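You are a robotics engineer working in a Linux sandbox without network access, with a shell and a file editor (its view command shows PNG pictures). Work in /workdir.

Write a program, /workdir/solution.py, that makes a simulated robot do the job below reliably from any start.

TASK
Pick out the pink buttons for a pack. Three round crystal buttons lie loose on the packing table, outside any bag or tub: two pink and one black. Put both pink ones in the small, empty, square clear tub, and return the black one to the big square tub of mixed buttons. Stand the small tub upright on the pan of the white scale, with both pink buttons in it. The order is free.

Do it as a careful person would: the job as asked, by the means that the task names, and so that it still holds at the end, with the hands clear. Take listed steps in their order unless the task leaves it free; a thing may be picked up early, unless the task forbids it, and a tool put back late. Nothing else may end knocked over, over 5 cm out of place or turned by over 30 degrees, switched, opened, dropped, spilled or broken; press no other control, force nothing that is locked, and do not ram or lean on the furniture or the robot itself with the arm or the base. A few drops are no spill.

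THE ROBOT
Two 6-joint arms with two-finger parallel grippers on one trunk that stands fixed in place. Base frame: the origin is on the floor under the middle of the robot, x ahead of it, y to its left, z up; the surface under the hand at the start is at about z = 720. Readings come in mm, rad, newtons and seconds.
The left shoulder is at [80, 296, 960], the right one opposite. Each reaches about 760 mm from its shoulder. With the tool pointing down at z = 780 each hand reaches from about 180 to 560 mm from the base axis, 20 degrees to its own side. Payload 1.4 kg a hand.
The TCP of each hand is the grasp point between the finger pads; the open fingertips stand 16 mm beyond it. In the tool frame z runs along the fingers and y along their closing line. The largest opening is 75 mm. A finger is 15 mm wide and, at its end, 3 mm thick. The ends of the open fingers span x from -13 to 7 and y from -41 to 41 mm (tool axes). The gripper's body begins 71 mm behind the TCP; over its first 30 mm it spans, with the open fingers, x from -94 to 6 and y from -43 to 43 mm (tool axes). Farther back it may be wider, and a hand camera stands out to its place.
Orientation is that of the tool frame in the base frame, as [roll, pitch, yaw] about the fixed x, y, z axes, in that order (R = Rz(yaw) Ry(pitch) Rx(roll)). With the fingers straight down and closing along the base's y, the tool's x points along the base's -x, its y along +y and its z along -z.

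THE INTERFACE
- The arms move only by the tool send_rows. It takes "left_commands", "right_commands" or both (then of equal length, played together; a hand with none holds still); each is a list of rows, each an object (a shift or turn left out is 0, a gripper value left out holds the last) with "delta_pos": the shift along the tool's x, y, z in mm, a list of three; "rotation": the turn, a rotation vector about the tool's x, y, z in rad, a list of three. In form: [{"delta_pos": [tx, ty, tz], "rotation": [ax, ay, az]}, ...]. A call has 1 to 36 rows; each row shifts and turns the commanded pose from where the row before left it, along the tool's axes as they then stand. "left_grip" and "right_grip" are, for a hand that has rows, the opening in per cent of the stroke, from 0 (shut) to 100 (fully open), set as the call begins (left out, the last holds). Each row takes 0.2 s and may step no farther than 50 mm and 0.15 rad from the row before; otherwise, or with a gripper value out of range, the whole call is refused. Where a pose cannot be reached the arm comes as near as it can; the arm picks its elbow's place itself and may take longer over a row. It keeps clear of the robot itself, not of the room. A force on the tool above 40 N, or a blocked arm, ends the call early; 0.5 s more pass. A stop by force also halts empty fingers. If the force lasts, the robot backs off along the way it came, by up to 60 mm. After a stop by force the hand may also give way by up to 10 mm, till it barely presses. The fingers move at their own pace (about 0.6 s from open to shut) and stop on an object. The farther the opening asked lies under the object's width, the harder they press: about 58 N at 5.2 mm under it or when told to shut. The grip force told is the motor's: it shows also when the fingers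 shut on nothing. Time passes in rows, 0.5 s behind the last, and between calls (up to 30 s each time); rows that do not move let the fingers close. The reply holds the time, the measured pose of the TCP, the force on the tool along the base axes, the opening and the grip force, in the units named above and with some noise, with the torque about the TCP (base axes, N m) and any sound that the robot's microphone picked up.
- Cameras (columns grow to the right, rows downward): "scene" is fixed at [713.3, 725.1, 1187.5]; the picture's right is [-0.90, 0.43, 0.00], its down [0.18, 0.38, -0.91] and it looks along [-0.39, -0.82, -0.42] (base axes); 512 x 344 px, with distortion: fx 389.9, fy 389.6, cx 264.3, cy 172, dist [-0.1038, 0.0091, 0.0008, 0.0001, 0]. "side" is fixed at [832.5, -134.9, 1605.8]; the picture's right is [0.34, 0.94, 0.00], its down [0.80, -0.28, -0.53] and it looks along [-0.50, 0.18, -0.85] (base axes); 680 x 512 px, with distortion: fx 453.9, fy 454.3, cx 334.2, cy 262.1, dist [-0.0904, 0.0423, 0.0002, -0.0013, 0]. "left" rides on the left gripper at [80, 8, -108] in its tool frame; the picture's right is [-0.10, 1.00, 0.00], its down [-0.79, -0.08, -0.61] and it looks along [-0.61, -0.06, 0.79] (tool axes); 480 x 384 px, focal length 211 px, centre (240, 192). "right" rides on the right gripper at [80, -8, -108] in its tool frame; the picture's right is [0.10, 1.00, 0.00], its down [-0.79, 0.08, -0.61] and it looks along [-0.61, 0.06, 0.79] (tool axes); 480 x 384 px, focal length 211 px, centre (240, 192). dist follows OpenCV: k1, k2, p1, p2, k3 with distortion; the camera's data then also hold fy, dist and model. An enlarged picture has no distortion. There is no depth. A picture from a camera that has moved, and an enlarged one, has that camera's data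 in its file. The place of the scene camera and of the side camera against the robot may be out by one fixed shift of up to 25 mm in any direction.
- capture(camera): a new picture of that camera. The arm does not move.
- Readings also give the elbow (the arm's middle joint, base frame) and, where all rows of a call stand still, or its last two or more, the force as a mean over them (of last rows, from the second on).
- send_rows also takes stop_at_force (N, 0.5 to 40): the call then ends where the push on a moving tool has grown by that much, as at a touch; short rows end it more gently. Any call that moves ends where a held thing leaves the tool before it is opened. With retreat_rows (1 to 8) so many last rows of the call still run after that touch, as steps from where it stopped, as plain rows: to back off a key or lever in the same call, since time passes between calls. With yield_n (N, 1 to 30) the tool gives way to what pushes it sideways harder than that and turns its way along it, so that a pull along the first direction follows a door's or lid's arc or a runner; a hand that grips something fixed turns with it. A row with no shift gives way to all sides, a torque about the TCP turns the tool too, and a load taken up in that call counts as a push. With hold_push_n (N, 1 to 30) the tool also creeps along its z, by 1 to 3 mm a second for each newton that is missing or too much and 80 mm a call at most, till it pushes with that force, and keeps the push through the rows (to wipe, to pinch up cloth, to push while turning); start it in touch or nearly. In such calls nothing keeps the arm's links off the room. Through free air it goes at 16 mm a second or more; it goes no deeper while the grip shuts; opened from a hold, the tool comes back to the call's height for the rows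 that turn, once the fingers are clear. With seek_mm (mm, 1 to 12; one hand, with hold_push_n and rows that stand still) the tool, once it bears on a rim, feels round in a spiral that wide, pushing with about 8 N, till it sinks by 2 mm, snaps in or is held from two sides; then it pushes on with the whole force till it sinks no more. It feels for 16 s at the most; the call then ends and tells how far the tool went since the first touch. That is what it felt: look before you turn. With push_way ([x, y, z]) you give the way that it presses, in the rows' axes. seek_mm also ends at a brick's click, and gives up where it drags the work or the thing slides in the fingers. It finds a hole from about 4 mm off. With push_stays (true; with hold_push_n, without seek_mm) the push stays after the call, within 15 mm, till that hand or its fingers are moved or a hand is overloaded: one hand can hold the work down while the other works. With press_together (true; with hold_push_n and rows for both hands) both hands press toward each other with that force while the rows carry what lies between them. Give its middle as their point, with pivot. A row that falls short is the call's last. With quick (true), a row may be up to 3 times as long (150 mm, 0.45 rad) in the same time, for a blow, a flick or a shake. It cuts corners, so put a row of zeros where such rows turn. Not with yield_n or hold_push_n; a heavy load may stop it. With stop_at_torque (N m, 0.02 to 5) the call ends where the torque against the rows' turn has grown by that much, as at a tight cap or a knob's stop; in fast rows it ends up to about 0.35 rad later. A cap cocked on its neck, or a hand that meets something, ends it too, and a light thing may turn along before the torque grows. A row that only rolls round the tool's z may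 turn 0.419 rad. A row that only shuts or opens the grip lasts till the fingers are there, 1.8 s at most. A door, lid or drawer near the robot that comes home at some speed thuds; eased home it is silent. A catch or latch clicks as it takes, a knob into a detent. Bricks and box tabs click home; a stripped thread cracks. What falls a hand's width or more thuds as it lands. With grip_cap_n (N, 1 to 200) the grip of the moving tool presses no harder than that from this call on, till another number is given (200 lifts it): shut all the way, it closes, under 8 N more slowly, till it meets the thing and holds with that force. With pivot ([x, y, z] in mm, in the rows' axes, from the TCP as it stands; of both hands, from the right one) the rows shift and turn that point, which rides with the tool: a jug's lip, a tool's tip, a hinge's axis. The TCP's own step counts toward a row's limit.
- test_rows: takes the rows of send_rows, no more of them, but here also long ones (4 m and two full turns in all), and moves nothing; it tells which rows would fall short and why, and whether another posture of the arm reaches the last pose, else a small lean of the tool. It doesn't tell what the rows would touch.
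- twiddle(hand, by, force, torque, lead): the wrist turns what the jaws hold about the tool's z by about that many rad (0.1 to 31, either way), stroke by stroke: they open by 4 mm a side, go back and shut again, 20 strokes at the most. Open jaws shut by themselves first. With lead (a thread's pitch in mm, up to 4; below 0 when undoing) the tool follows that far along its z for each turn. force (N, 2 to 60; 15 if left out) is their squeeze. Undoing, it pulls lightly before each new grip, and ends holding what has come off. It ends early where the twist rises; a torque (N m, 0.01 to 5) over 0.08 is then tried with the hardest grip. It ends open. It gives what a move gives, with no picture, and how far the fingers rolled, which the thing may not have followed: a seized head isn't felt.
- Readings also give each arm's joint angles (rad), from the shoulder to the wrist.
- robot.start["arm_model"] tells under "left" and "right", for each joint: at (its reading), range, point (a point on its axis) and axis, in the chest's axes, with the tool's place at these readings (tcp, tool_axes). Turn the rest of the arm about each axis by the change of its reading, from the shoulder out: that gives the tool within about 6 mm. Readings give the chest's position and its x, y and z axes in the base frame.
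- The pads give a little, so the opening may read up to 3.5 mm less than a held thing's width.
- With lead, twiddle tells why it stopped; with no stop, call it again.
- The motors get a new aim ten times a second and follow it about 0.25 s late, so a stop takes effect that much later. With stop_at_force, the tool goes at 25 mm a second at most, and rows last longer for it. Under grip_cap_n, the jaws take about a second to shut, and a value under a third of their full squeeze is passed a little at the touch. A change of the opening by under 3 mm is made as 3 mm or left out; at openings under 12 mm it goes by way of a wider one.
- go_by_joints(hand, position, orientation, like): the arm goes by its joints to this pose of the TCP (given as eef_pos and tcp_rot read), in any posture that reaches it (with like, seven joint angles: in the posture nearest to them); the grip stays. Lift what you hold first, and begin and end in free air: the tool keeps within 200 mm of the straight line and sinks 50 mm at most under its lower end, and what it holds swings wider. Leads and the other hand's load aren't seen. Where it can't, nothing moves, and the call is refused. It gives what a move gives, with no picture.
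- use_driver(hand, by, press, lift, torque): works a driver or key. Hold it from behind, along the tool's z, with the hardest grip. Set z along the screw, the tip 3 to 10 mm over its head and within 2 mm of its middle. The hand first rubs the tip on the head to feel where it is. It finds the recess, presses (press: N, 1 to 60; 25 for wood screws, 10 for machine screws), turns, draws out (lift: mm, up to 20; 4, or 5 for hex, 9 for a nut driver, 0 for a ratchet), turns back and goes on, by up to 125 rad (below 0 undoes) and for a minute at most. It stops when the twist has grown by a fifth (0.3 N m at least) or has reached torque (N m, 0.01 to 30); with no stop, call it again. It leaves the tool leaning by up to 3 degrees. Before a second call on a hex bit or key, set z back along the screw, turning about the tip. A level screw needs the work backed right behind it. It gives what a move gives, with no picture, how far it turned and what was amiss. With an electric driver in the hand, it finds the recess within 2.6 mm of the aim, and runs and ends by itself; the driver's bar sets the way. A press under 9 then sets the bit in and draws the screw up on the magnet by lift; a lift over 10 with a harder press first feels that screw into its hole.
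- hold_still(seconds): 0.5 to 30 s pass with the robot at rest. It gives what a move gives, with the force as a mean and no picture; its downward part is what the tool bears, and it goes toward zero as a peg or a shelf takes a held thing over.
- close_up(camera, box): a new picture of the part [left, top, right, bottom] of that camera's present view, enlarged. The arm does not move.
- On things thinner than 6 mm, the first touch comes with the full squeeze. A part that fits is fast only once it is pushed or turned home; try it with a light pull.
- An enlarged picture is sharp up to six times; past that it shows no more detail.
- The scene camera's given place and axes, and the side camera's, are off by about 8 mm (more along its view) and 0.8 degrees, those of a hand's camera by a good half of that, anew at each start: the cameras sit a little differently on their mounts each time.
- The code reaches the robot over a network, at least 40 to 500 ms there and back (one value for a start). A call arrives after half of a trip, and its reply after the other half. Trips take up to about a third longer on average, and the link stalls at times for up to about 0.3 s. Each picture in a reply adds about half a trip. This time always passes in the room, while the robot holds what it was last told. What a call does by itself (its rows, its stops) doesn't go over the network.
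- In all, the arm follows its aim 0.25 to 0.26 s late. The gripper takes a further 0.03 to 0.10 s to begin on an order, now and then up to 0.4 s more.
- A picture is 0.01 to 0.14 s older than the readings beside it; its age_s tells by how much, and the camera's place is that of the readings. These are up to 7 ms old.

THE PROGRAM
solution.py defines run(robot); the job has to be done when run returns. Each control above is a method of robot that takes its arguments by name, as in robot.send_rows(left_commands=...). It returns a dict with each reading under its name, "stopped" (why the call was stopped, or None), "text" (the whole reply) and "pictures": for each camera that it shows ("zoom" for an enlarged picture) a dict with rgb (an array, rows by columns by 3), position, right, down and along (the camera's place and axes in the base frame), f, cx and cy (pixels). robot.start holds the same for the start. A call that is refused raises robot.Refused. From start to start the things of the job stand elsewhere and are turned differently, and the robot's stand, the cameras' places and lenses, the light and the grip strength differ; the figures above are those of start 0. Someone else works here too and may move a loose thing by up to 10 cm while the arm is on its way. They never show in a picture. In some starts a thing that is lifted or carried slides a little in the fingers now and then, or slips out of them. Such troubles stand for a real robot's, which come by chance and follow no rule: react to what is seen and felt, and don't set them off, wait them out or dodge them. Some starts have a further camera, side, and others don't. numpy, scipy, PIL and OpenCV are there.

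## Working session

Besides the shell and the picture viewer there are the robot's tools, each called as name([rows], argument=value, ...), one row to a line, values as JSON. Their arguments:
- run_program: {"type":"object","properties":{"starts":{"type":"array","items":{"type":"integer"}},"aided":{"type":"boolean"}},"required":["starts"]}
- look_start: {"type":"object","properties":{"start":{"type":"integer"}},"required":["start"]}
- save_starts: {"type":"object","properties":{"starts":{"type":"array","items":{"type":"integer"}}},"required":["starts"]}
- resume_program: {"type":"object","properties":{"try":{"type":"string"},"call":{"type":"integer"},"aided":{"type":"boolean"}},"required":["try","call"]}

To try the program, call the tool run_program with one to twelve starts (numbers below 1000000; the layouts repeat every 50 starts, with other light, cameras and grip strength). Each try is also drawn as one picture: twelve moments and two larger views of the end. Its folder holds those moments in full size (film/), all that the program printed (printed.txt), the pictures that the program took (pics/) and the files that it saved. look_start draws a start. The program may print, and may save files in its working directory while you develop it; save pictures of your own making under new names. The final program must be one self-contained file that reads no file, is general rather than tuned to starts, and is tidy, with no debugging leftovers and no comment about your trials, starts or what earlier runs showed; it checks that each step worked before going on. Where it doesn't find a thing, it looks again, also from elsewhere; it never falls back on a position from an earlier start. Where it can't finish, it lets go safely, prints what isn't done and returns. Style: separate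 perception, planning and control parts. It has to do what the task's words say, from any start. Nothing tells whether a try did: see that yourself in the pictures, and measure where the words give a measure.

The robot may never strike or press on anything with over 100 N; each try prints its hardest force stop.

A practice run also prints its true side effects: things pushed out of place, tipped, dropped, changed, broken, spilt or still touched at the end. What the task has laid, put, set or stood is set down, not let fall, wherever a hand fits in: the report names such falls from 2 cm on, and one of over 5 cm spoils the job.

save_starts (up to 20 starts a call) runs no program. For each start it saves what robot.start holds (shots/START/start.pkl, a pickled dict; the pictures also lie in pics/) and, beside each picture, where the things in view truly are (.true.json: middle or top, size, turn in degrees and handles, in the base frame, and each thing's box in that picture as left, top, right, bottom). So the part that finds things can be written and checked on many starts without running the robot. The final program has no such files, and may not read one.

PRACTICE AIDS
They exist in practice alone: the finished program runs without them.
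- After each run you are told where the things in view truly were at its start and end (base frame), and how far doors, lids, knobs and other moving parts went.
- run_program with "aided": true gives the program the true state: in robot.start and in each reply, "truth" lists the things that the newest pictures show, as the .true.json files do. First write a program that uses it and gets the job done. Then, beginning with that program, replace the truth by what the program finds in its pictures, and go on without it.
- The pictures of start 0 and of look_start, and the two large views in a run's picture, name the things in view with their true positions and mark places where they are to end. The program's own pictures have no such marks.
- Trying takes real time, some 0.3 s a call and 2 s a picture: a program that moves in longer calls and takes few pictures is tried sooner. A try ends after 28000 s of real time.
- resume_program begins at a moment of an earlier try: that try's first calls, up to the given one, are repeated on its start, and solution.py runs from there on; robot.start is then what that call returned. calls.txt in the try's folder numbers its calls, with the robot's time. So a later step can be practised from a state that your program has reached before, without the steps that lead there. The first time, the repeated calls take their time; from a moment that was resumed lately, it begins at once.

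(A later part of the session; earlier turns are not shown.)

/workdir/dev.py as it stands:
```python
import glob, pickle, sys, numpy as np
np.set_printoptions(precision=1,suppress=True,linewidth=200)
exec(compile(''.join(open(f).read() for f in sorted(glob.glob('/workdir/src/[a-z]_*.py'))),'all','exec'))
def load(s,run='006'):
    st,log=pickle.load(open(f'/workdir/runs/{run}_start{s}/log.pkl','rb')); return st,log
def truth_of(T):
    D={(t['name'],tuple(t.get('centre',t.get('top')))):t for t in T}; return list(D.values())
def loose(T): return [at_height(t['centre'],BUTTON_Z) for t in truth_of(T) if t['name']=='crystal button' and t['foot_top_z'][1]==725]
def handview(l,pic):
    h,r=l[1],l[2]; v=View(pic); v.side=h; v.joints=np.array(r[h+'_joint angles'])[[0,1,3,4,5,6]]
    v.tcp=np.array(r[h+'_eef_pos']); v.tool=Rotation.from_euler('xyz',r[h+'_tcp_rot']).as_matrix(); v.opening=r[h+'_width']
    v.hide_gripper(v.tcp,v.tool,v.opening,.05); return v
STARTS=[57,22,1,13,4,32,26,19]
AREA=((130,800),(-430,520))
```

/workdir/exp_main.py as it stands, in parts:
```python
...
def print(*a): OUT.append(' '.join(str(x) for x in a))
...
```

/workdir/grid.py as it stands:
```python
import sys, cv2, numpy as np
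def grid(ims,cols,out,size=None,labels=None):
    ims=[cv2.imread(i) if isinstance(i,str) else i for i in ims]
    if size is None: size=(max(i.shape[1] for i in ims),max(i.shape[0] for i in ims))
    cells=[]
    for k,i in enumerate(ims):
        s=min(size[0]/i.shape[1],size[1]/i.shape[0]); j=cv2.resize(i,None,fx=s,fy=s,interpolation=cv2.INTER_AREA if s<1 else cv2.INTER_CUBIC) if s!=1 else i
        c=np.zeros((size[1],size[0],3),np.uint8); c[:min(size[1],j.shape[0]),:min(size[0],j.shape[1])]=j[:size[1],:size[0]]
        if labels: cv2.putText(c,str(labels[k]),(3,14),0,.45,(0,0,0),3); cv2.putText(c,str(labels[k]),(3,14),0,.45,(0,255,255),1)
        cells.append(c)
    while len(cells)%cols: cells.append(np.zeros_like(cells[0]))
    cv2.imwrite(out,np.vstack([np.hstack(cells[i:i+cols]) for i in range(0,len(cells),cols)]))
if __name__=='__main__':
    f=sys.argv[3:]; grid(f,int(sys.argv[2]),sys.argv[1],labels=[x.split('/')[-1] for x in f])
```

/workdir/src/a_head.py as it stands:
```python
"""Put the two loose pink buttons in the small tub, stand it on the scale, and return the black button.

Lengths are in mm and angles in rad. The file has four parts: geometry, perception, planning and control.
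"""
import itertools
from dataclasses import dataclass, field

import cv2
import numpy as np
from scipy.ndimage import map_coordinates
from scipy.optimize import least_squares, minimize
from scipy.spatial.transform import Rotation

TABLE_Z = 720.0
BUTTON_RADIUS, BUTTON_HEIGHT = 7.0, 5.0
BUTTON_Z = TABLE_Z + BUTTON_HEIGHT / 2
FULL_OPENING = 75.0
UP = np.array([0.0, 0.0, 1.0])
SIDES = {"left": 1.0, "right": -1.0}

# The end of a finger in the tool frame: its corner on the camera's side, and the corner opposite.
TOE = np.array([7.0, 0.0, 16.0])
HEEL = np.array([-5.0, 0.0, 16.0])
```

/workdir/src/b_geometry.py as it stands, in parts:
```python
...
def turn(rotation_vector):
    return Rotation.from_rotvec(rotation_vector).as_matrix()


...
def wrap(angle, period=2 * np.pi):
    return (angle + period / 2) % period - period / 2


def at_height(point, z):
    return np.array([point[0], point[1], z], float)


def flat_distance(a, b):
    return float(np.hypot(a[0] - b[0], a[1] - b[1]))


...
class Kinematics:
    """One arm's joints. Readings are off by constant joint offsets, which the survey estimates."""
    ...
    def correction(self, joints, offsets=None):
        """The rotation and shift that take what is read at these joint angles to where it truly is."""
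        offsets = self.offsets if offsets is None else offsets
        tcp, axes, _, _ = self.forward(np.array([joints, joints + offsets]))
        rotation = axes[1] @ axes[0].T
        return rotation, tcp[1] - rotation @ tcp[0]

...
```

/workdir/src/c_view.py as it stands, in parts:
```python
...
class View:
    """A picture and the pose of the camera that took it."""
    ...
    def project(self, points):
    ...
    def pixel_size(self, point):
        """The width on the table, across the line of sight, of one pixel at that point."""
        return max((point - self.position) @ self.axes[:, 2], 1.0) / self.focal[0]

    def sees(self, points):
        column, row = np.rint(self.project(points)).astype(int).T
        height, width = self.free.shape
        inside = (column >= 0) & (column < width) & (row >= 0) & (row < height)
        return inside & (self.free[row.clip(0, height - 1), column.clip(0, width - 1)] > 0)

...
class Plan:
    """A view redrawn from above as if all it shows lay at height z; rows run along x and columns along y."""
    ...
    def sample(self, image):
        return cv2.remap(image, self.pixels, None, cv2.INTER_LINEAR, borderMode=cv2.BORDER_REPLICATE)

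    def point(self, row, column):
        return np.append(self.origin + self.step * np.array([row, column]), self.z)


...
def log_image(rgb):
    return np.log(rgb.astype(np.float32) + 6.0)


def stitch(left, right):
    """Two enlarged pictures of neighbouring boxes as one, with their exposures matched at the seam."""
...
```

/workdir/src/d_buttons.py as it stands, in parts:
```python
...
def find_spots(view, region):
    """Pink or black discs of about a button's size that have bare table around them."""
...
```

View /workdir/v/a.png

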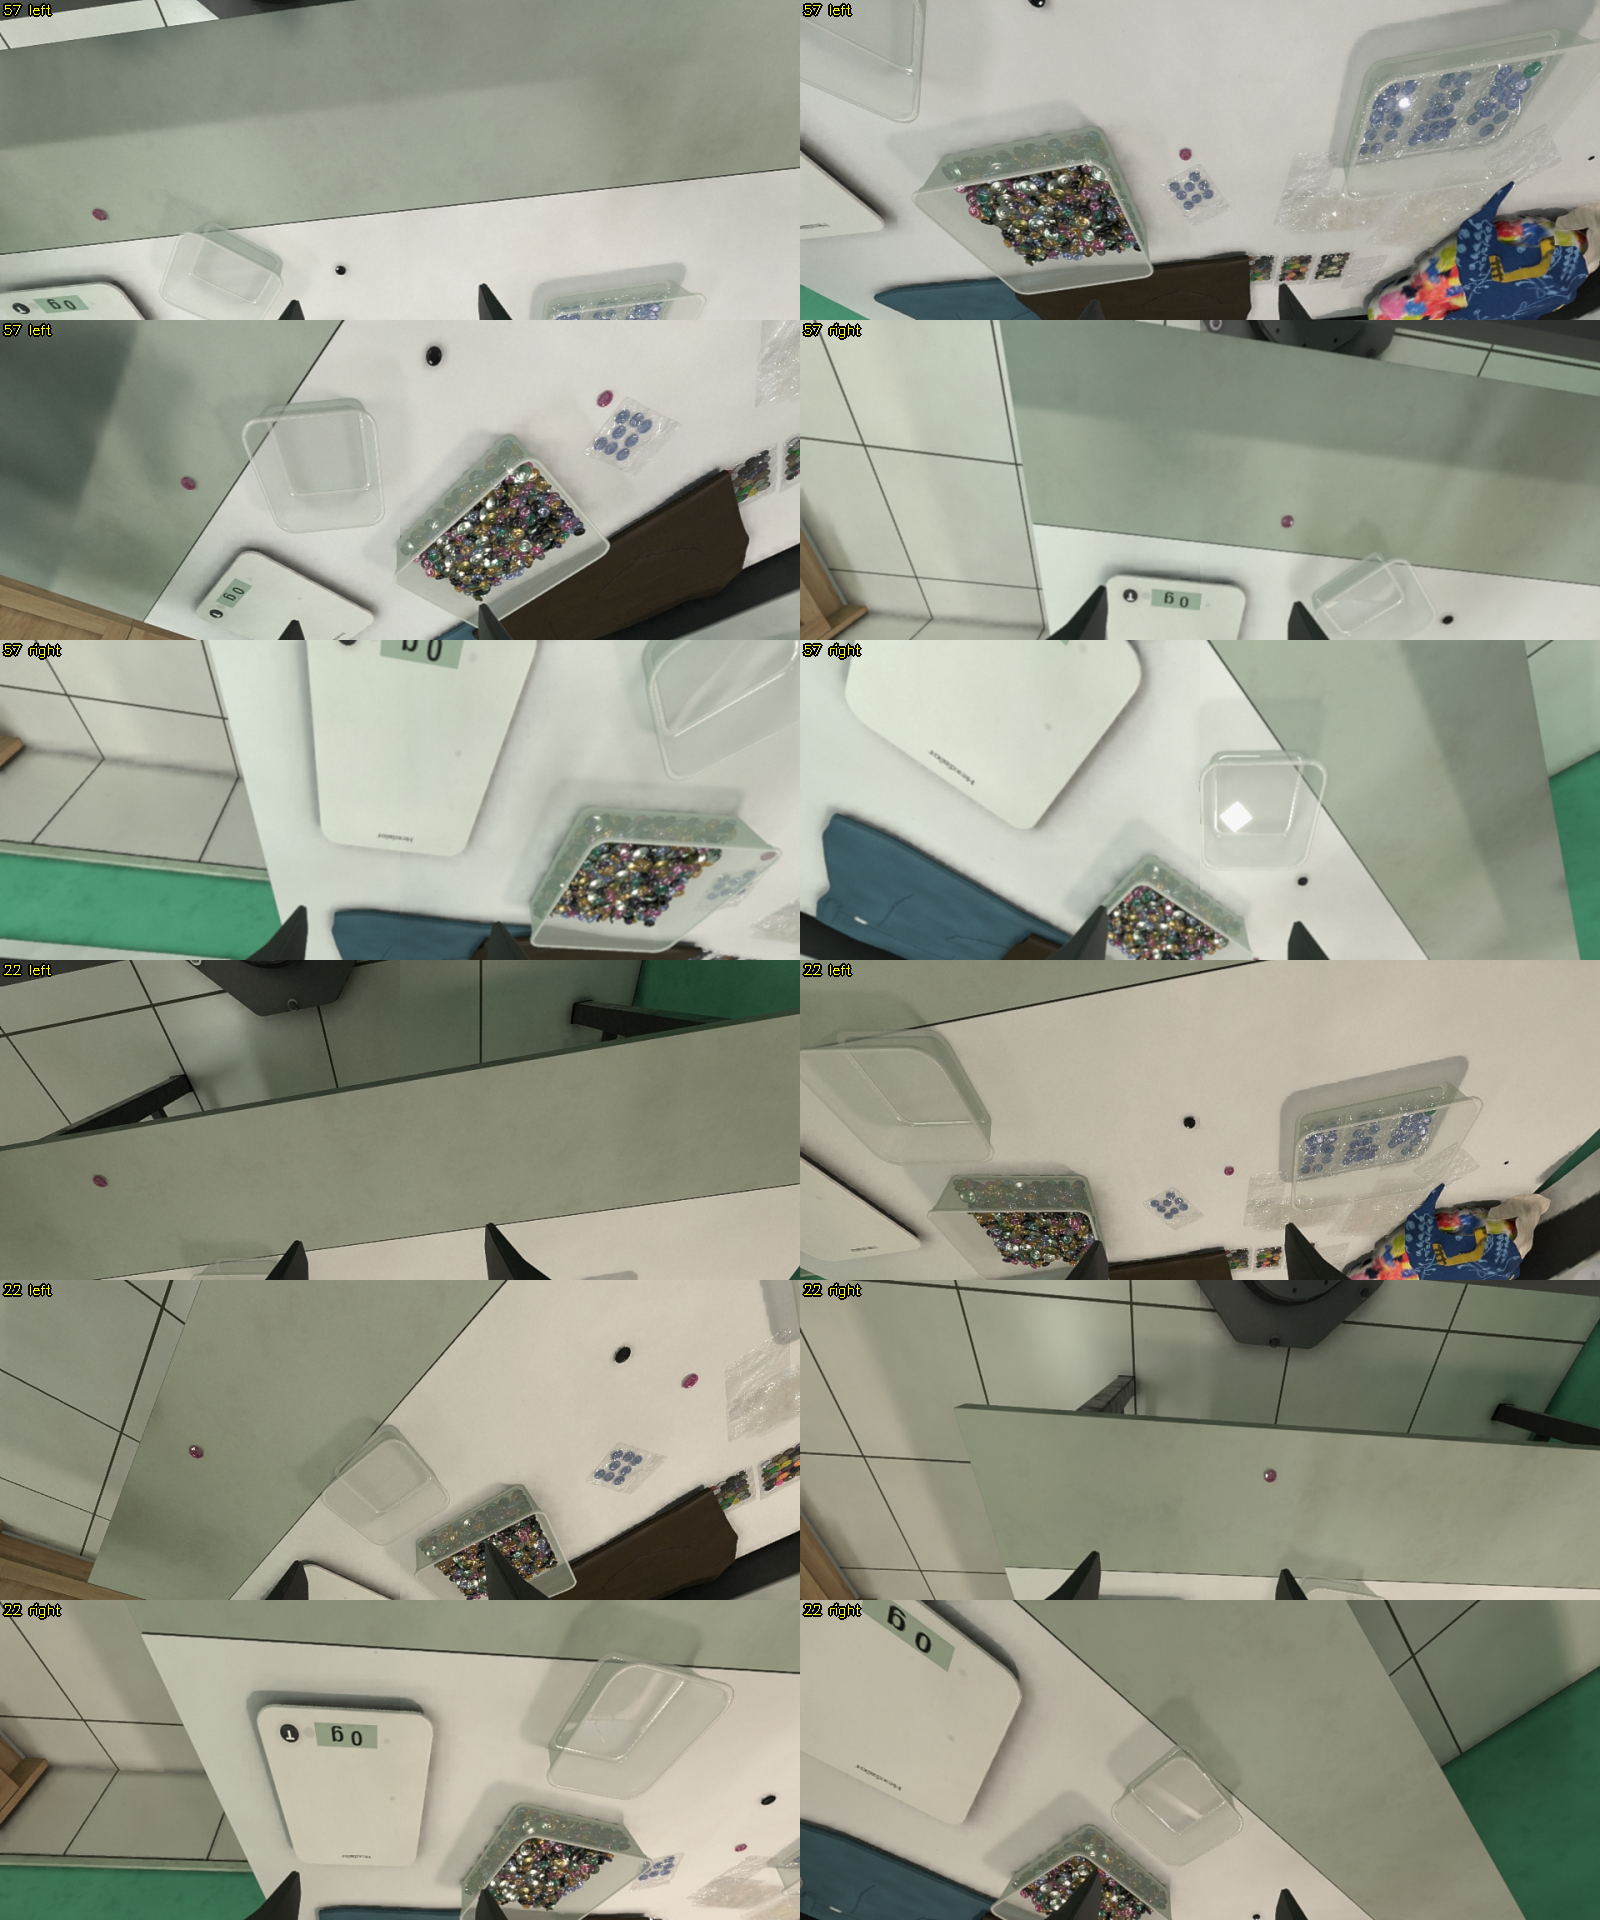

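```bash
cd /workdir && cat > t4.py <<'EOF'
from dev import *
from grid import grid
import pickle
# calibrate with the true button places, cache views
ALL={}
for s in STARTS:
    st,log=load(s); B=loose(st['truth']); V=[]
    K={h:Kinematics(st['arm_model'][h],np.array([0,0,960.])) for h in SIDES}
    for l in log:
        if l[0]=='fixed': continue
        v=handview(l,stitch(*l[3][1:3])) if l[0]=='survey' else handview(l,l[3][0]); v.tag=l[0]; v.truth=truth_of(l[4]); v.obs=[]
        if l[0] in('survey','button'):
            for sp in find_spots(v,AREA):
                d=[flat_distance(sp.position,b) for b in B]; i=np.argmin(d)
                if d[i]<60 and (sp.colour=='black')==(i==[k for k in range(3)][np.argmax([0,0,0])] and False or sp.colour=='black'): v.obs.append((B[i],sp.pixel))
        V.append(v)
    for h in SIDES:
        W=[v for v in V if v.side==h]
        def apply(x):
            for v in W:
                R,t=K[h].correction(v.joints,x[:6]); v.position=R@(v.read_position+v.tool@x[6:9]*100)+t; v.axes=R@v.read_axes@turn(x[9:12])
        def res(x):
            apply(x); return np.r_[np.concatenate([(v.project(b)-p)*v.pixel_size(b) for v in W for b,p in v.obs]),x[:6]/.04,x[6:9]/.05,x[9:]/.008]
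        o=least_squares(res,np.zeros(12),loss='soft_l1'); r=res(o.x)
        print(s,h,np.degrees(o.x[:6]),o.x[6:9]*100,np.degrees(o.x[9:]),len(r)//2-6,np.abs(r[:-12]).mean().round(1),np.abs(r[:-12]).max().round(1))
    ALL[s]=[(v.position,v.axes) for v in V]
pickle.dump(ALL,open('v/cal.pkl','wb'))
EOF
python t4.py
```

```text
57 left [ 0.9  1.1 -1.  -1.6  1.5  0.2] [13.3  2.4 -2.3] [-0.9  0.9  0.3] 9 0.5 1.6
57 right [-1.   2.3 -1.8  1.2 -1.3 -2.3] [-1.6 -1.8 -3. ] [-0.   0.3  0.2] 4 0.3 0.7
22 left [ 0.8 -0.1  0.3 -2.2  1.5 -2.1] [ 5.1  4.7 -2.2] [-0.6  0.1  0. ] 9 5.4 61.7
22 right [-1.   0.3  1.6 -1.8 -2.3  1. ] [ 1.2 -2.9 -5.8] [-0.2  0.2  0.3] 4 0.4 0.7
1 left [ 0.5  1.5 -0.5  1.2  2.   0.9] [ -1.2   0.4 -10.1] [ 4.1 -0.9 -0.5] 9 1.8 8.7
1 right [ 0.2  0.2 -0.1  0.6  3.6  1. ] [-1.   2.1 -1.1] [-0.  0.  0.] 3 0.1 0.2
13 left [-1.8 -1.   2.1 -1.4 -2.9  1.8] [ -2.8  -4.5 -17.2] [ 2.5 -0.4 -0.3] 10 0.7 1.5
13 right [ 0.7  0.7 -1.   1.3  1.9 -1.3] [-1.3 -3.8 -9. ] [ 1.  -0.1 -0.1] 5 0.5 0.9
4 left [ 1.   0.7 -0.6 -2.5  0.6 -0.7] [ 19.4   1.7 -11.1] [-1.   0.2  0.2] 10 0.3 1.0
4 right [-18.4 -12.8 -25.2 -23.2   6.4  10.1] [-4.  -0.3 -0.1] [-0.  -0.   0.1] 6 2.7 3.2
32 left [ 0.2  0.  -0.5 -0.   1.  -1.4] [  8.2  -1.8 -11.5] [-0.  -0.   0.1] 7 0.2 0.8
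32 right [-2.2  1.  -0.   1.1 -0.7  3.4] [ 0.3  3.1 -4.7] [-0.2  1.   0.6] 5 0.3 0.5
26 left [ 0.3  0.4 -0.4 -2.8 -0.4 -2.7] [18.9  2.4 -5.4] [-0.5  0.   0.1] 9 0.4 1.0
26 right [-1.4  0.1 -0.7 -0.5 -2.  -2.7] [ 1.8 -1.9 -3.5] [0.2 0.1 0. ] 4 0.2 0.5
19 left [-0.  -0.2  0.7 -1.   0.7  2. ] [ 2.8 -3.2 -2.2] [ 1.7 -0.8 -0.4] 9 0.8 2.6
19 right [-18.5 -14.4 -25.5 -20.9  17.6   0.8] [-4.3 -3.7 -0.6] [-0. -0. -0.] 3 2.8 3.0
```

```bash
cd /workdir && cat > t5.py <<'EOF'
from dev import *
from grid import grid
ALL=pickle.load(open('v/cal.pkl','rb'))
ims=[];lab=[]
for s in [57,1,32,26]:
    st,log=load(s); L=[l for l in log if l[0]!='fixed']
    for l,(P,A) in zip(L,ALL[s]):
        if l[0] in('small','big'):
            ims.append(l[3][0]['rgb'][...,::-1].copy()); lab.append(f'{s} {l[1]} {l[0]}')
grid(ims[:12],4,'v/a.png',labels=lab)
EOF
python t5.py
```

```text
(no output)
```

View /workdir/v/a.png

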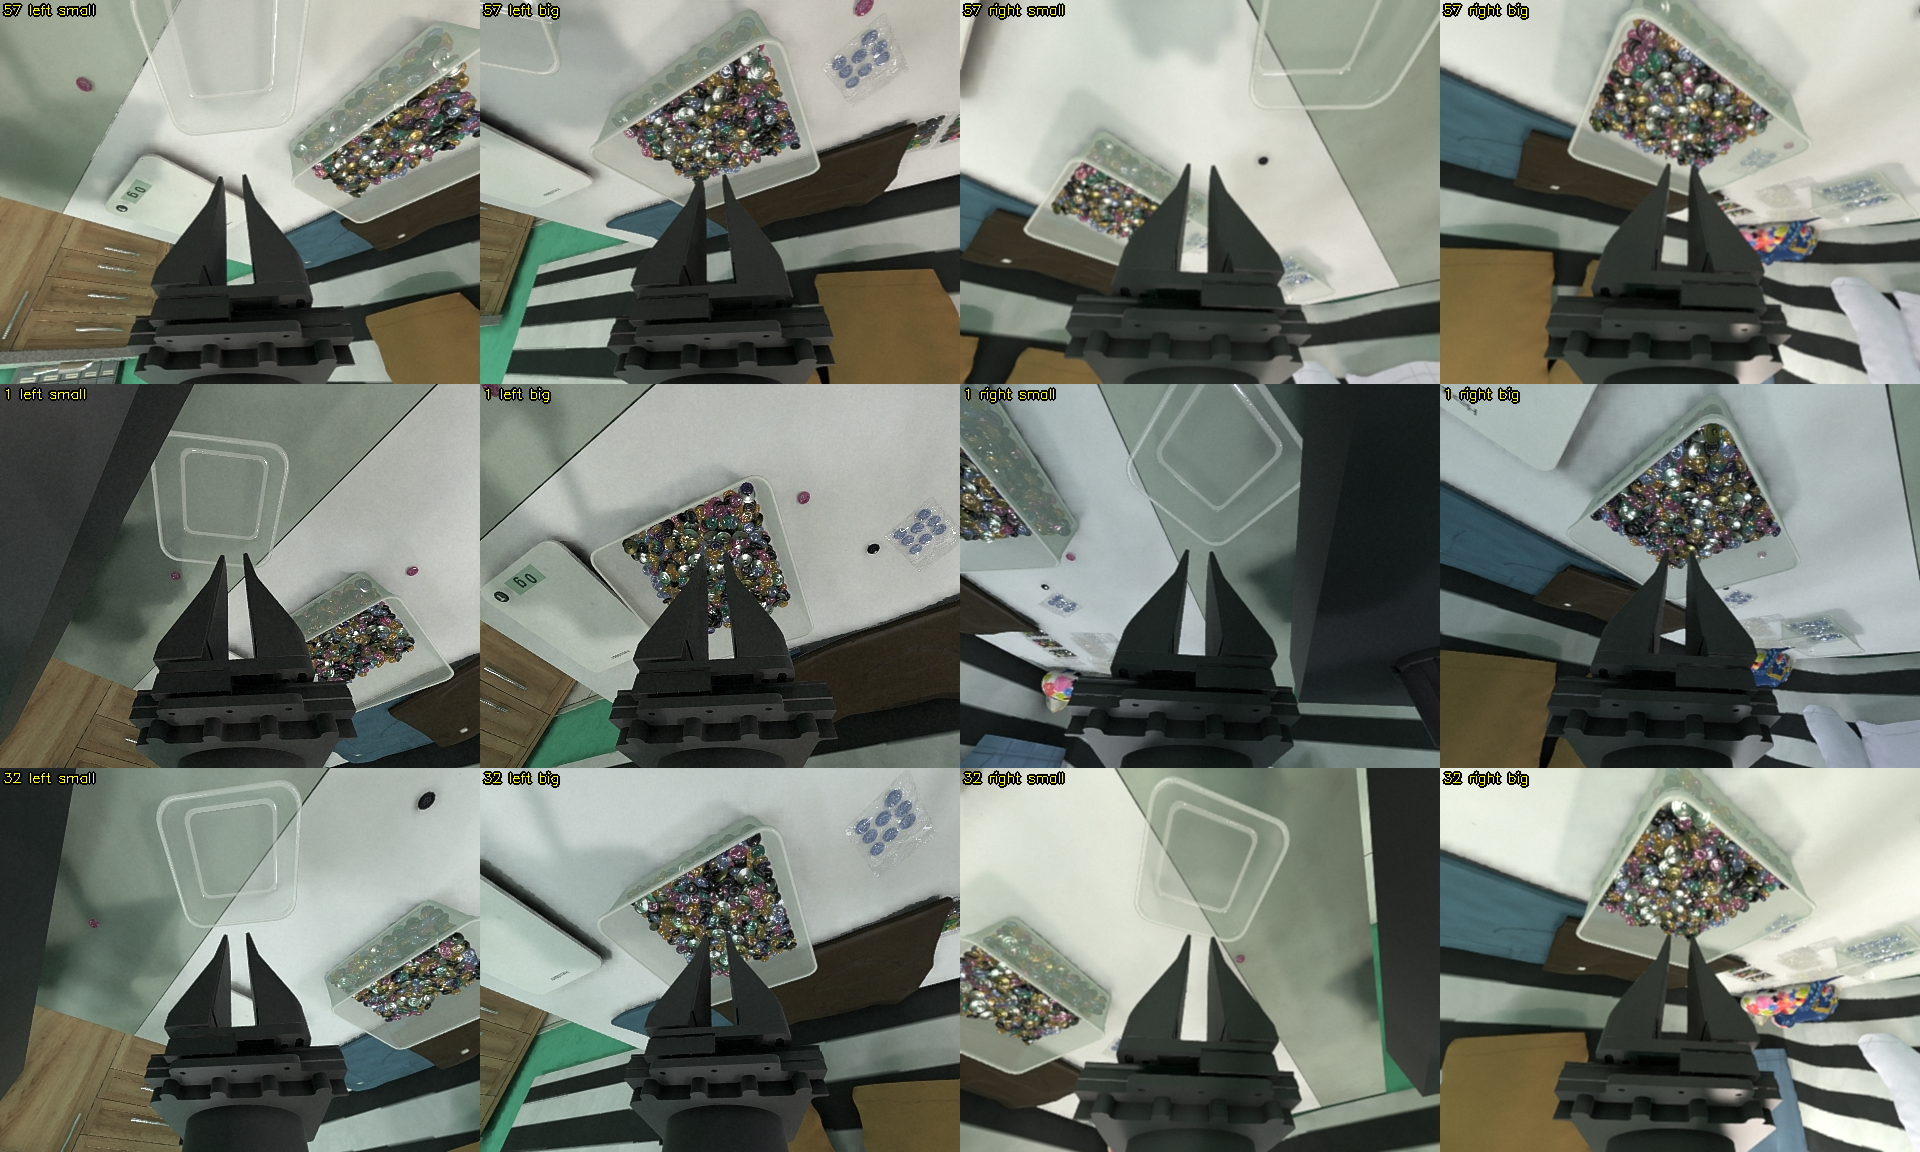

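```bash
cd /workdir && cat > src/e_outlines.py <<'EOF'
# ---- Tubs and scale ----------------------------------------------------------------------------------

@dataclass(frozen=True)
class Loop:
    """A level rectangle with rounded corners, in the frame of the thing that it belongs to."""
    length: float
    width: float
    corner: float
    height: float
    centre: tuple = (0.0, 0.0)

    def trace(self, count):
        """Evenly spaced points along the loop and the outward normals there."""
        angles = np.linspace(0, 2 * np.pi, 160, endpoint=False) + np.pi / 160
        normals = np.c_[np.cos(angles), np.sin(angles)]
        dense = np.sign(normals) * (np.array([self.length, self.width]) / 2 - self.corner) + self.corner * normals
        dense, normals = np.vstack([dense, dense[:1]]), np.vstack([normals, normals[:1]])
        run = np.r_[0, np.cumsum(np.linalg.norm(np.diff(dense, axis=0), axis=1))]
        at = (np.arange(count) + 0.5) * run[-1] / count
        x, y, u, v = (np.interp(at, run, column) for column in np.hstack([dense, normals]).T)
        return np.c_[x + self.centre[0], y + self.centre[1], np.full(count, self.height)], np.c_[u, v, np.zeros(count)]


@dataclass(frozen=True)
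class Shape:
    """The lines by which a thing is known. The first loop is its upper edge."""
    name: str
    loops: tuple
    period: float

    def trace(self):
        parts = [loop.trace(64 if loop is self.loops[0] else 32) for loop in self.loops]
        return np.vstack([points for points, _ in parts]), np.vstack([normals for _, normals in parts])


SMALL_TUB = Shape("small tub", (Loop(107, 107, 17, 49), Loop(85, 85, 8, 2)), np.pi / 2)
BIG_TUB = Shape("big tub", (Loop(180, 192, 14, 67),), np.pi)
SCALE = Shape("scale", (Loop(220, 170, 20, 17), Loop(24, 60, 2, 18, (-86, 0)), Loop(18, 18, 9, 19, (-86, -55))),
              2 * np.pi)


@dataclass
class Thing:
    """A shape standing on the table."""
    shape: Shape
    position: np.ndarray
    yaw: float

    def place(self, points):
        return np.asarray(points, float) @ turn(UP * self.yaw).T + self.position

    def local(self, points):
        return (np.asarray(points, float) - self.position) @ turn(UP * self.yaw)

    def outside(self, points):
        """The level distance of points from the upper edge: negative inside it."""
        edge = self.shape.loops[0]
        beyond = np.abs(self.local(points)[..., :2]) - (np.array([edge.length, edge.width]) / 2 - edge.corner)
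        return np.linalg.norm(np.maximum(beyond, 0), axis=-1) + np.minimum(beyond.max(axis=-1), 0) - edge.corner


@dataclass
class Match:
    """A shape fitted to a view: the model points that lie on a line there, with their pixels and normals."""
    thing: Thing
    view: View
    score: float
    points: np.ndarray
    pixels: np.ndarray
    normals: np.ndarray


def line_field(view):
    """Per pixel, how cleanly a line runs there (the modulus) and twice the angle of its normal (the argument)."""
    grey = cv2.GaussianBlur(log_image(view.rgb).mean(axis=2), (0, 0), 1.0)
    gradient = cv2.Sobel(grey, cv2.CV_32F, 1, 0) + 1j * cv2.Sobel(grey, cv2.CV_32F, 0, 1)
    real, imaginary, energy = (cv2.GaussianBlur(part, (0, 0), 2.0)
                               for part in ((gradient ** 2).real, (gradient ** 2).imag, np.abs(gradient) ** 2))
    floor = 3 * np.percentile(energy[view.free > 0], 25) + 2e-4
    return (real + 1j * imaginary) / (energy + floor) * view.free


def propose_outlines(view, lines, shape, region, count):
    """The places and turns at which four straight lines best suit the sides of the shape's upper edge."""
    edge, step = shape.loops[0], 2.0
    plan = Plan(view, region, TABLE_Z + edge.height, step)
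    sampled = plan.sample(lines.real) + 1j * plan.sample(lines.imag)
    normal = np.dstack([np.cos(np.angle(sampled) / 2), np.sin(np.angle(sampled) / 2)])
    along_x, along_y = ((change * normal).sum(axis=2) for change in np.gradient(plan.pixels, axis=(0, 1)))
    level = np.abs(sampled) * np.exp(2j * np.arctan2(along_y, along_x))
    size, middle = int(np.hypot(*level.shape)), (np.array(level.shape[::-1]) - 1) / 2
    found = []
    for yaw in np.arange(0, np.pi, np.radians(4)):
        spin = np.array([[np.cos(yaw), np.sin(yaw)], [-np.sin(yaw), np.cos(yaw)]])
        to_plan = np.c_[spin, middle - spin @ [size / 2, size / 2]]
        facing = (level * np.exp(-2j * yaw)).real
        sides = []
        for axis, (reach, span) in enumerate(((edge.length, edge.width), (edge.width, edge.length))):
            evidence = np.where(plan.valid, np.abs(level) * (np.maximum(facing * (1 - 2 * axis), 0)
                                                             / (np.abs(level) + 1e-6)) ** 6, 0.3).astype(np.float32)
            evidence = cv2.warpAffine(evidence, to_plan, (size, size), flags=cv2.WARP_INVERSE_MAP)
            straight, slack = int((span - 2 * edge.corner) / step) | 1, int(0.04 * reach / step) * 2 + 1
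            evidence = cv2.blur(evidence, (1, straight) if axis else (straight, 1))
            evidence = cv2.dilate(evidence, np.ones((1, slack) if axis else (slack, 1)))
            sides += [np.roll(evidence, sign * round(reach / 2 / step), axis) for sign in (-1, 1)]
        score = cv2.blur(np.prod(np.array(sides) + 0.05, axis=0), (3, 3))
        for _ in range(2):
            _, best, _, peak = cv2.minMaxLoc(score)
            column, row = to_plan @ [*peak, 1]
            found.append((best, Thing(shape, at_height(plan.point(row, column), TABLE_Z), yaw)))
            cv2.circle(score, peak, 15, 0, -1)
    chosen = []
    for _, thing in sorted(found, key=lambda item: -item[0]):
        if all(flat_distance(thing.position, other.position) > 20 or abs(wrap(thing.yaw - other.yaw, np.pi / 2)) > 0.2
               for other in chosen):
            chosen.append(thing)
    return chosen[:count]


def fit_outline(view, lines, thing, looseness=1.0):
    """Move the thing onto the lines near it. It may also rise and lean a little, since the camera's pose is unsure."""
    model, normals = thing.shape.trace()
    spread = np.array([8.0, 8.0, 0.08, 8 * looseness, 0.04 * looseness, 0.04 * looseness])

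    def posed(change, points):
        lean = turn([change[4], change[5], change[2]])
        return (thing.place(points) - thing.position) @ lean.T + thing.position + change[[0, 1, 3]]

    pixels = view.project(thing.place(model))
    tangents = view.project(thing.place(model + np.cross(UP, normals))) - pixels
    across = tangents[:, ::-1] * [1, -1] / np.maximum(np.linalg.norm(tangents, axis=1, keepdims=True), 1e-6)
    slopes = np.array([((view.project(posed(0.1 * change, model)) - pixels) * across).sum(axis=1) * 10
                       for change in np.diag(spread)])
    reach = int(25 / view.pixel_size(thing.position)) + 2
    probes = np.moveaxis(pixels[:, None] + np.arange(-reach, reach + 1)[:, None] * across[:, None], -1, 0)[::-1]
    sampled = map_coordinates(lines, probes, order=1) * ((across @ [1, -1j]) ** 2)[:, None]
    profiles = np.abs(sampled) * np.maximum(np.cos(np.angle(sampled)), 0) ** 4
    seen = view.sees(thing.place(model))
    if seen.mean() < 0.4:
        return None

    def support(changes, blur):
        smooth = gaussian_filter1d(profiles[seen], blur / view.pixel_size(thing.position), axis=1)
        columns = changes @ slopes[:, seen] + reach
        return map_coordinates(smooth, [np.broadcast_to(np.arange(seen.sum()), columns.shape), columns], order=1)

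    best, moves = np.zeros(6), np.array(list(itertools.product((0, -1, 1), repeat=6)))
    for stride in (0.5, 0.5, 0.5, 0.25, 0.25, 0.25, 0.12, 0.12, 0.06, 0.06):
        changes = best + stride * moves
        values = support(changes, max(1.0, 5 * stride)).mean(axis=1) - 0.01 * (changes[:, 3:] ** 2).sum(axis=1)
        best = changes[values.argmax()]
    fits = np.zeros(len(model))
    fits[seen] = support(best[None], 0.5)[0]
    change, good = best * spread, fits > 0.4
    fitted = Thing(thing.shape, thing.position + [change[0], change[1], 0.0], thing.yaw + change[2])
    score = np.where(seen, fits, 0.25).mean() - 0.01 * (best[3:] ** 2).sum()
    return Match(fitted, view, score, model[good], view.project(posed(change, model[good])), across[good])


def find_outline(view, shape, region, looseness=1.0):
    """The best fits of a shape in a view, best first."""
    lines = line_field(view)
    matches = []
    for proposal in propose_outlines(view, lines, shape, region, 5):
        turns = np.arange(0, shape.period - 0.1, np.pi if shape is SCALE else np.pi / 2)
        fits = [fit_outline(view, lines, Thing(shape, proposal.position, proposal.yaw + extra), looseness)
                for extra in turns]
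        matches += sorted(filter(None, fits), key=lambda match: -match.score)[:1]
    return sorted(matches, key=lambda match: -match.score)


EOF
sed -i 's/from scipy.ndimage import map_coordinates/from scipy.ndimage import gaussian_filter1d, map_coordinates/' src/a_head.py
cat >> dev.py <<'EOF'

NAMES={'small tub':'small tub','big tub':'square tub','scale':'button scale'}
def true_thing(T,shape):
    t=[t for t in T if t['name']==NAMES[shape.name]]
    return Thing(shape,at_height(t[0]['centre'],TABLE_Z),np.radians(t[0]['yaw']+(90 if shape is SCALE else 0))) if t else None
def draw(im,v,thing,col=(0,255,255)):
    for p in v.project(thing.place(thing.shape.trace()[0])): cv2.circle(im,(int(round(p[0])),int(round(p[1]))),1,col,-1)
EOF
cat > t6.py <<'EOF'
from dev import *
import time
from grid import grid
ims=[];lab=[]
for s in [int(a) for a in sys.argv[1:]] or STARTS:
    st,log=load(s); print('START',s)
    for l in log:
        if l[0]=='survey': v=handview(l,stitch(*l[3][1:3]))
        elif l[0]=='fixed': v=View(l[3][0])
        else: continue
        o='';t=time.time(); im=v.rgb[...,::-1].copy()
        for sh,col in((SMALL_TUB,(0,0,255)),(BIG_TUB,(255,0,0)),(SCALE,(0,160,0))):
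            tt=true_thing(l[4]+st['truth'],sh); vis=v.sees(tt.place(sh.trace()[0])).mean()
            M=find_outline(v,sh,((100,860),(-430,400)))
            ok=[m for m in M if flat_distance(m.thing.position,tt.position)<70 and abs(wrap(m.thing.yaw-tt.yaw,min(sh.period,np.pi/2) if sh is BIG_TUB else sh.period))<.2]
            bad=[m for m in M if not any(m is k for k in ok)]
            o+=f' | vis{vis:.1f} '+(f'{ok[0].score:.2f} d{flat_distance(ok[0].thing.position,tt.position):2.0f} y{np.degrees(wrap(ok[0].thing.yaw-tt.yaw,sh.period)):3.0f}' if ok else ' '*13)+(f' bad{bad[0].score:.2f}' if bad else ' '*8)
            if M:
                for p in M[0].pixels: cv2.circle(im,(int(p[0]),int(p[1])),1,col,-1)
        print('  %5s'%l[1],o,'%.1fs'%(time.time()-t))
        if l[0]=='survey': ims.append(im)
grid(ims[:12],2,'v/a.png',size=(800,320))
EOF
python t6.py 57 22 1 13
```

```text
START 57
  scene  | vis1.0               bad0.39 | vis1.0 0.52 d21 y -0 bad0.58 | vis1.0 0.42 d39 y  3 bad0.43 1.8s
   side  | vis1.0 0.56 d13 y -2 bad0.38 | vis1.0 0.70 d12 y  0 bad0.71 | vis1.0               bad0.54 1.9s
   left  | vis0.6 0.59 d16 y  4 bad0.46 | vis0.0                       | vis0.7 0.49 d10 y  1 bad0.38 1.2s
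   left  | vis0.5 0.49 d 8 y -1 bad0.45 | vis0.9 0.76 d17 y  1 bad0.51 | vis0.2               bad0.48 1.5s
   left  | vis1.0 0.76 d20 y  1 bad0.49 | vis0.8 0.67 d21 y -0 bad0.58 | vis0.8 0.49 d20 y  3 bad0.51 1.7s
  right  | vis0.8 0.59 d 8 y -1 bad0.42 | vis0.0               bad0.48 | vis0.7 0.48 d12 y -4 bad0.39 1.6s
  right  | vis0.4 0.53 d17 y -2 bad0.37 | vis1.0 0.84 d16 y -0 bad0.56 | vis0.5 0.60 d10 y -2 bad0.57 1.8s
  right  | vis1.0 0.76 d 7 y -0 bad0.37 | vis0.4 0.39 d45 y 81 bad0.58 | vis0.3               bad0.44 1.8s
START 22
  scene  | vis1.0 0.61 d26 y  6 bad0.39 | vis1.0 0.63 d35 y -4 bad0.58 | vis1.0               bad0.46 1.8s
   side  | vis1.0 0.70 d26 y -1         | vis1.0 0.79 d26 y  0 bad0.86 | vis1.0               bad0.62 1.9s
   left  | vis0.1               bad0.45 | vis0.0                       | vis0.0               bad0.40 1.5s
   left  | vis1.0 0.75 d 8 y  4 bad0.38 | vis0.5 0.53 d18 y-83 bad0.57 | vis0.2               bad0.53 1.8s
   left  | vis1.0 0.76 d28 y  2 bad0.49 | vis0.4 0.55 d30 y  4 bad0.56 | vis0.1               bad0.43 1.7s
  right  | vis0.0               bad0.53 | vis0.0               bad0.51 | vis0.0               bad0.38 1.6s
  right  | vis1.0 0.84 d22 y  1 bad0.43 | vis0.5 0.53 d13 y  2 bad0.71 | vis1.0 0.81 d12 y  3 bad0.39 1.6s
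  right  | vis1.0 0.75 d 6 y  3 bad0.48 | vis0.5 0.48 d 9 y  2 bad0.61 | vis0.4 0.57 d21 y  2 bad0.42 1.4s
START 1
  scene  | vis1.0 0.59 d24 y  1 bad0.43 | vis1.0 0.61 d26 y  6 bad0.62 | vis1.0 0.52 d51 y 11 bad0.62 1.7s
   side  | vis1.0 0.81 d14 y -3 bad0.46 | vis1.0 0.78 d21 y  1 bad0.73 | vis1.0 0.77 d21 y  0 bad0.42 1.7s
   left  | vis0.9 0.84 d32 y -2 bad0.48 | vis0.3               bad0.46 | vis0.8 0.45 d40 y  1 bad0.37 1.6s
   left  | vis0.0               bad0.38 | vis0.9 0.68 d26 y 90 bad0.51 | vis0.2               bad0.41 1.6s
   left  | vis0.0               bad0.45 | vis1.0 0.63 d38 y-88 bad0.52 | vis0.9 0.45 d54 y -1 bad0.36 1.7s
  right  | vis0.5               bad0.71 | vis0.3               bad0.55 | vis0.7 0.58 d22 y -1 bad0.38 1.6s
  right  | vis0.0               bad0.54 | vis0.5 0.54 d32 y-88 bad0.60 | vis0.3               bad0.50 1.6s
  right  | vis0.9 0.66 d25 y  0 bad0.46 | vis0.7 0.60 d18 y  2 bad0.60 | vis0.5 0.61 d24 y  2 bad0.49 1.8s
START 13
  scene  | vis1.0 0.68 d24 y  4 bad0.49 | vis1.0 0.65 d 6 y 89 bad0.65 | vis1.0 0.53 d33 y -3 bad0.53 1.7s
   side  | vis1.0 0.81 d12 y  0 bad0.42 | vis1.0 0.80 d10 y  1 bad0.58 | vis1.0               bad0.57 1.8s
   left  | vis1.0 0.94 d22 y -4 bad0.49 | vis0.0               bad0.61 | vis0.1               bad0.39 1.7s
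   left  | vis0.0               bad0.42 | vis0.8 0.68 d18 y -3 bad0.52 | vis0.3               bad0.51 1.4s
   left  | vis0.1               bad0.52 | vis0.8 0.58 d12 y -4 bad0.54 | vis0.4               bad0.41 1.6s
  right  | vis0.8 0.74 d20 y -4 bad0.52 | vis0.0               bad0.61 | vis0.6               bad0.56 1.7s
  right  | vis0.0               bad0.43 | vis0.8 0.67 d23 y 89 bad0.69 | vis1.0 0.78 d12 y -1 bad0.44 1.8s
  right  | vis1.0 0.86 d18 y  1 bad0.40 | vis0.3 0.40 d52 y 84 bad0.69 | vis0.8 0.83 d16 y -1 bad0.48 1.8s
```

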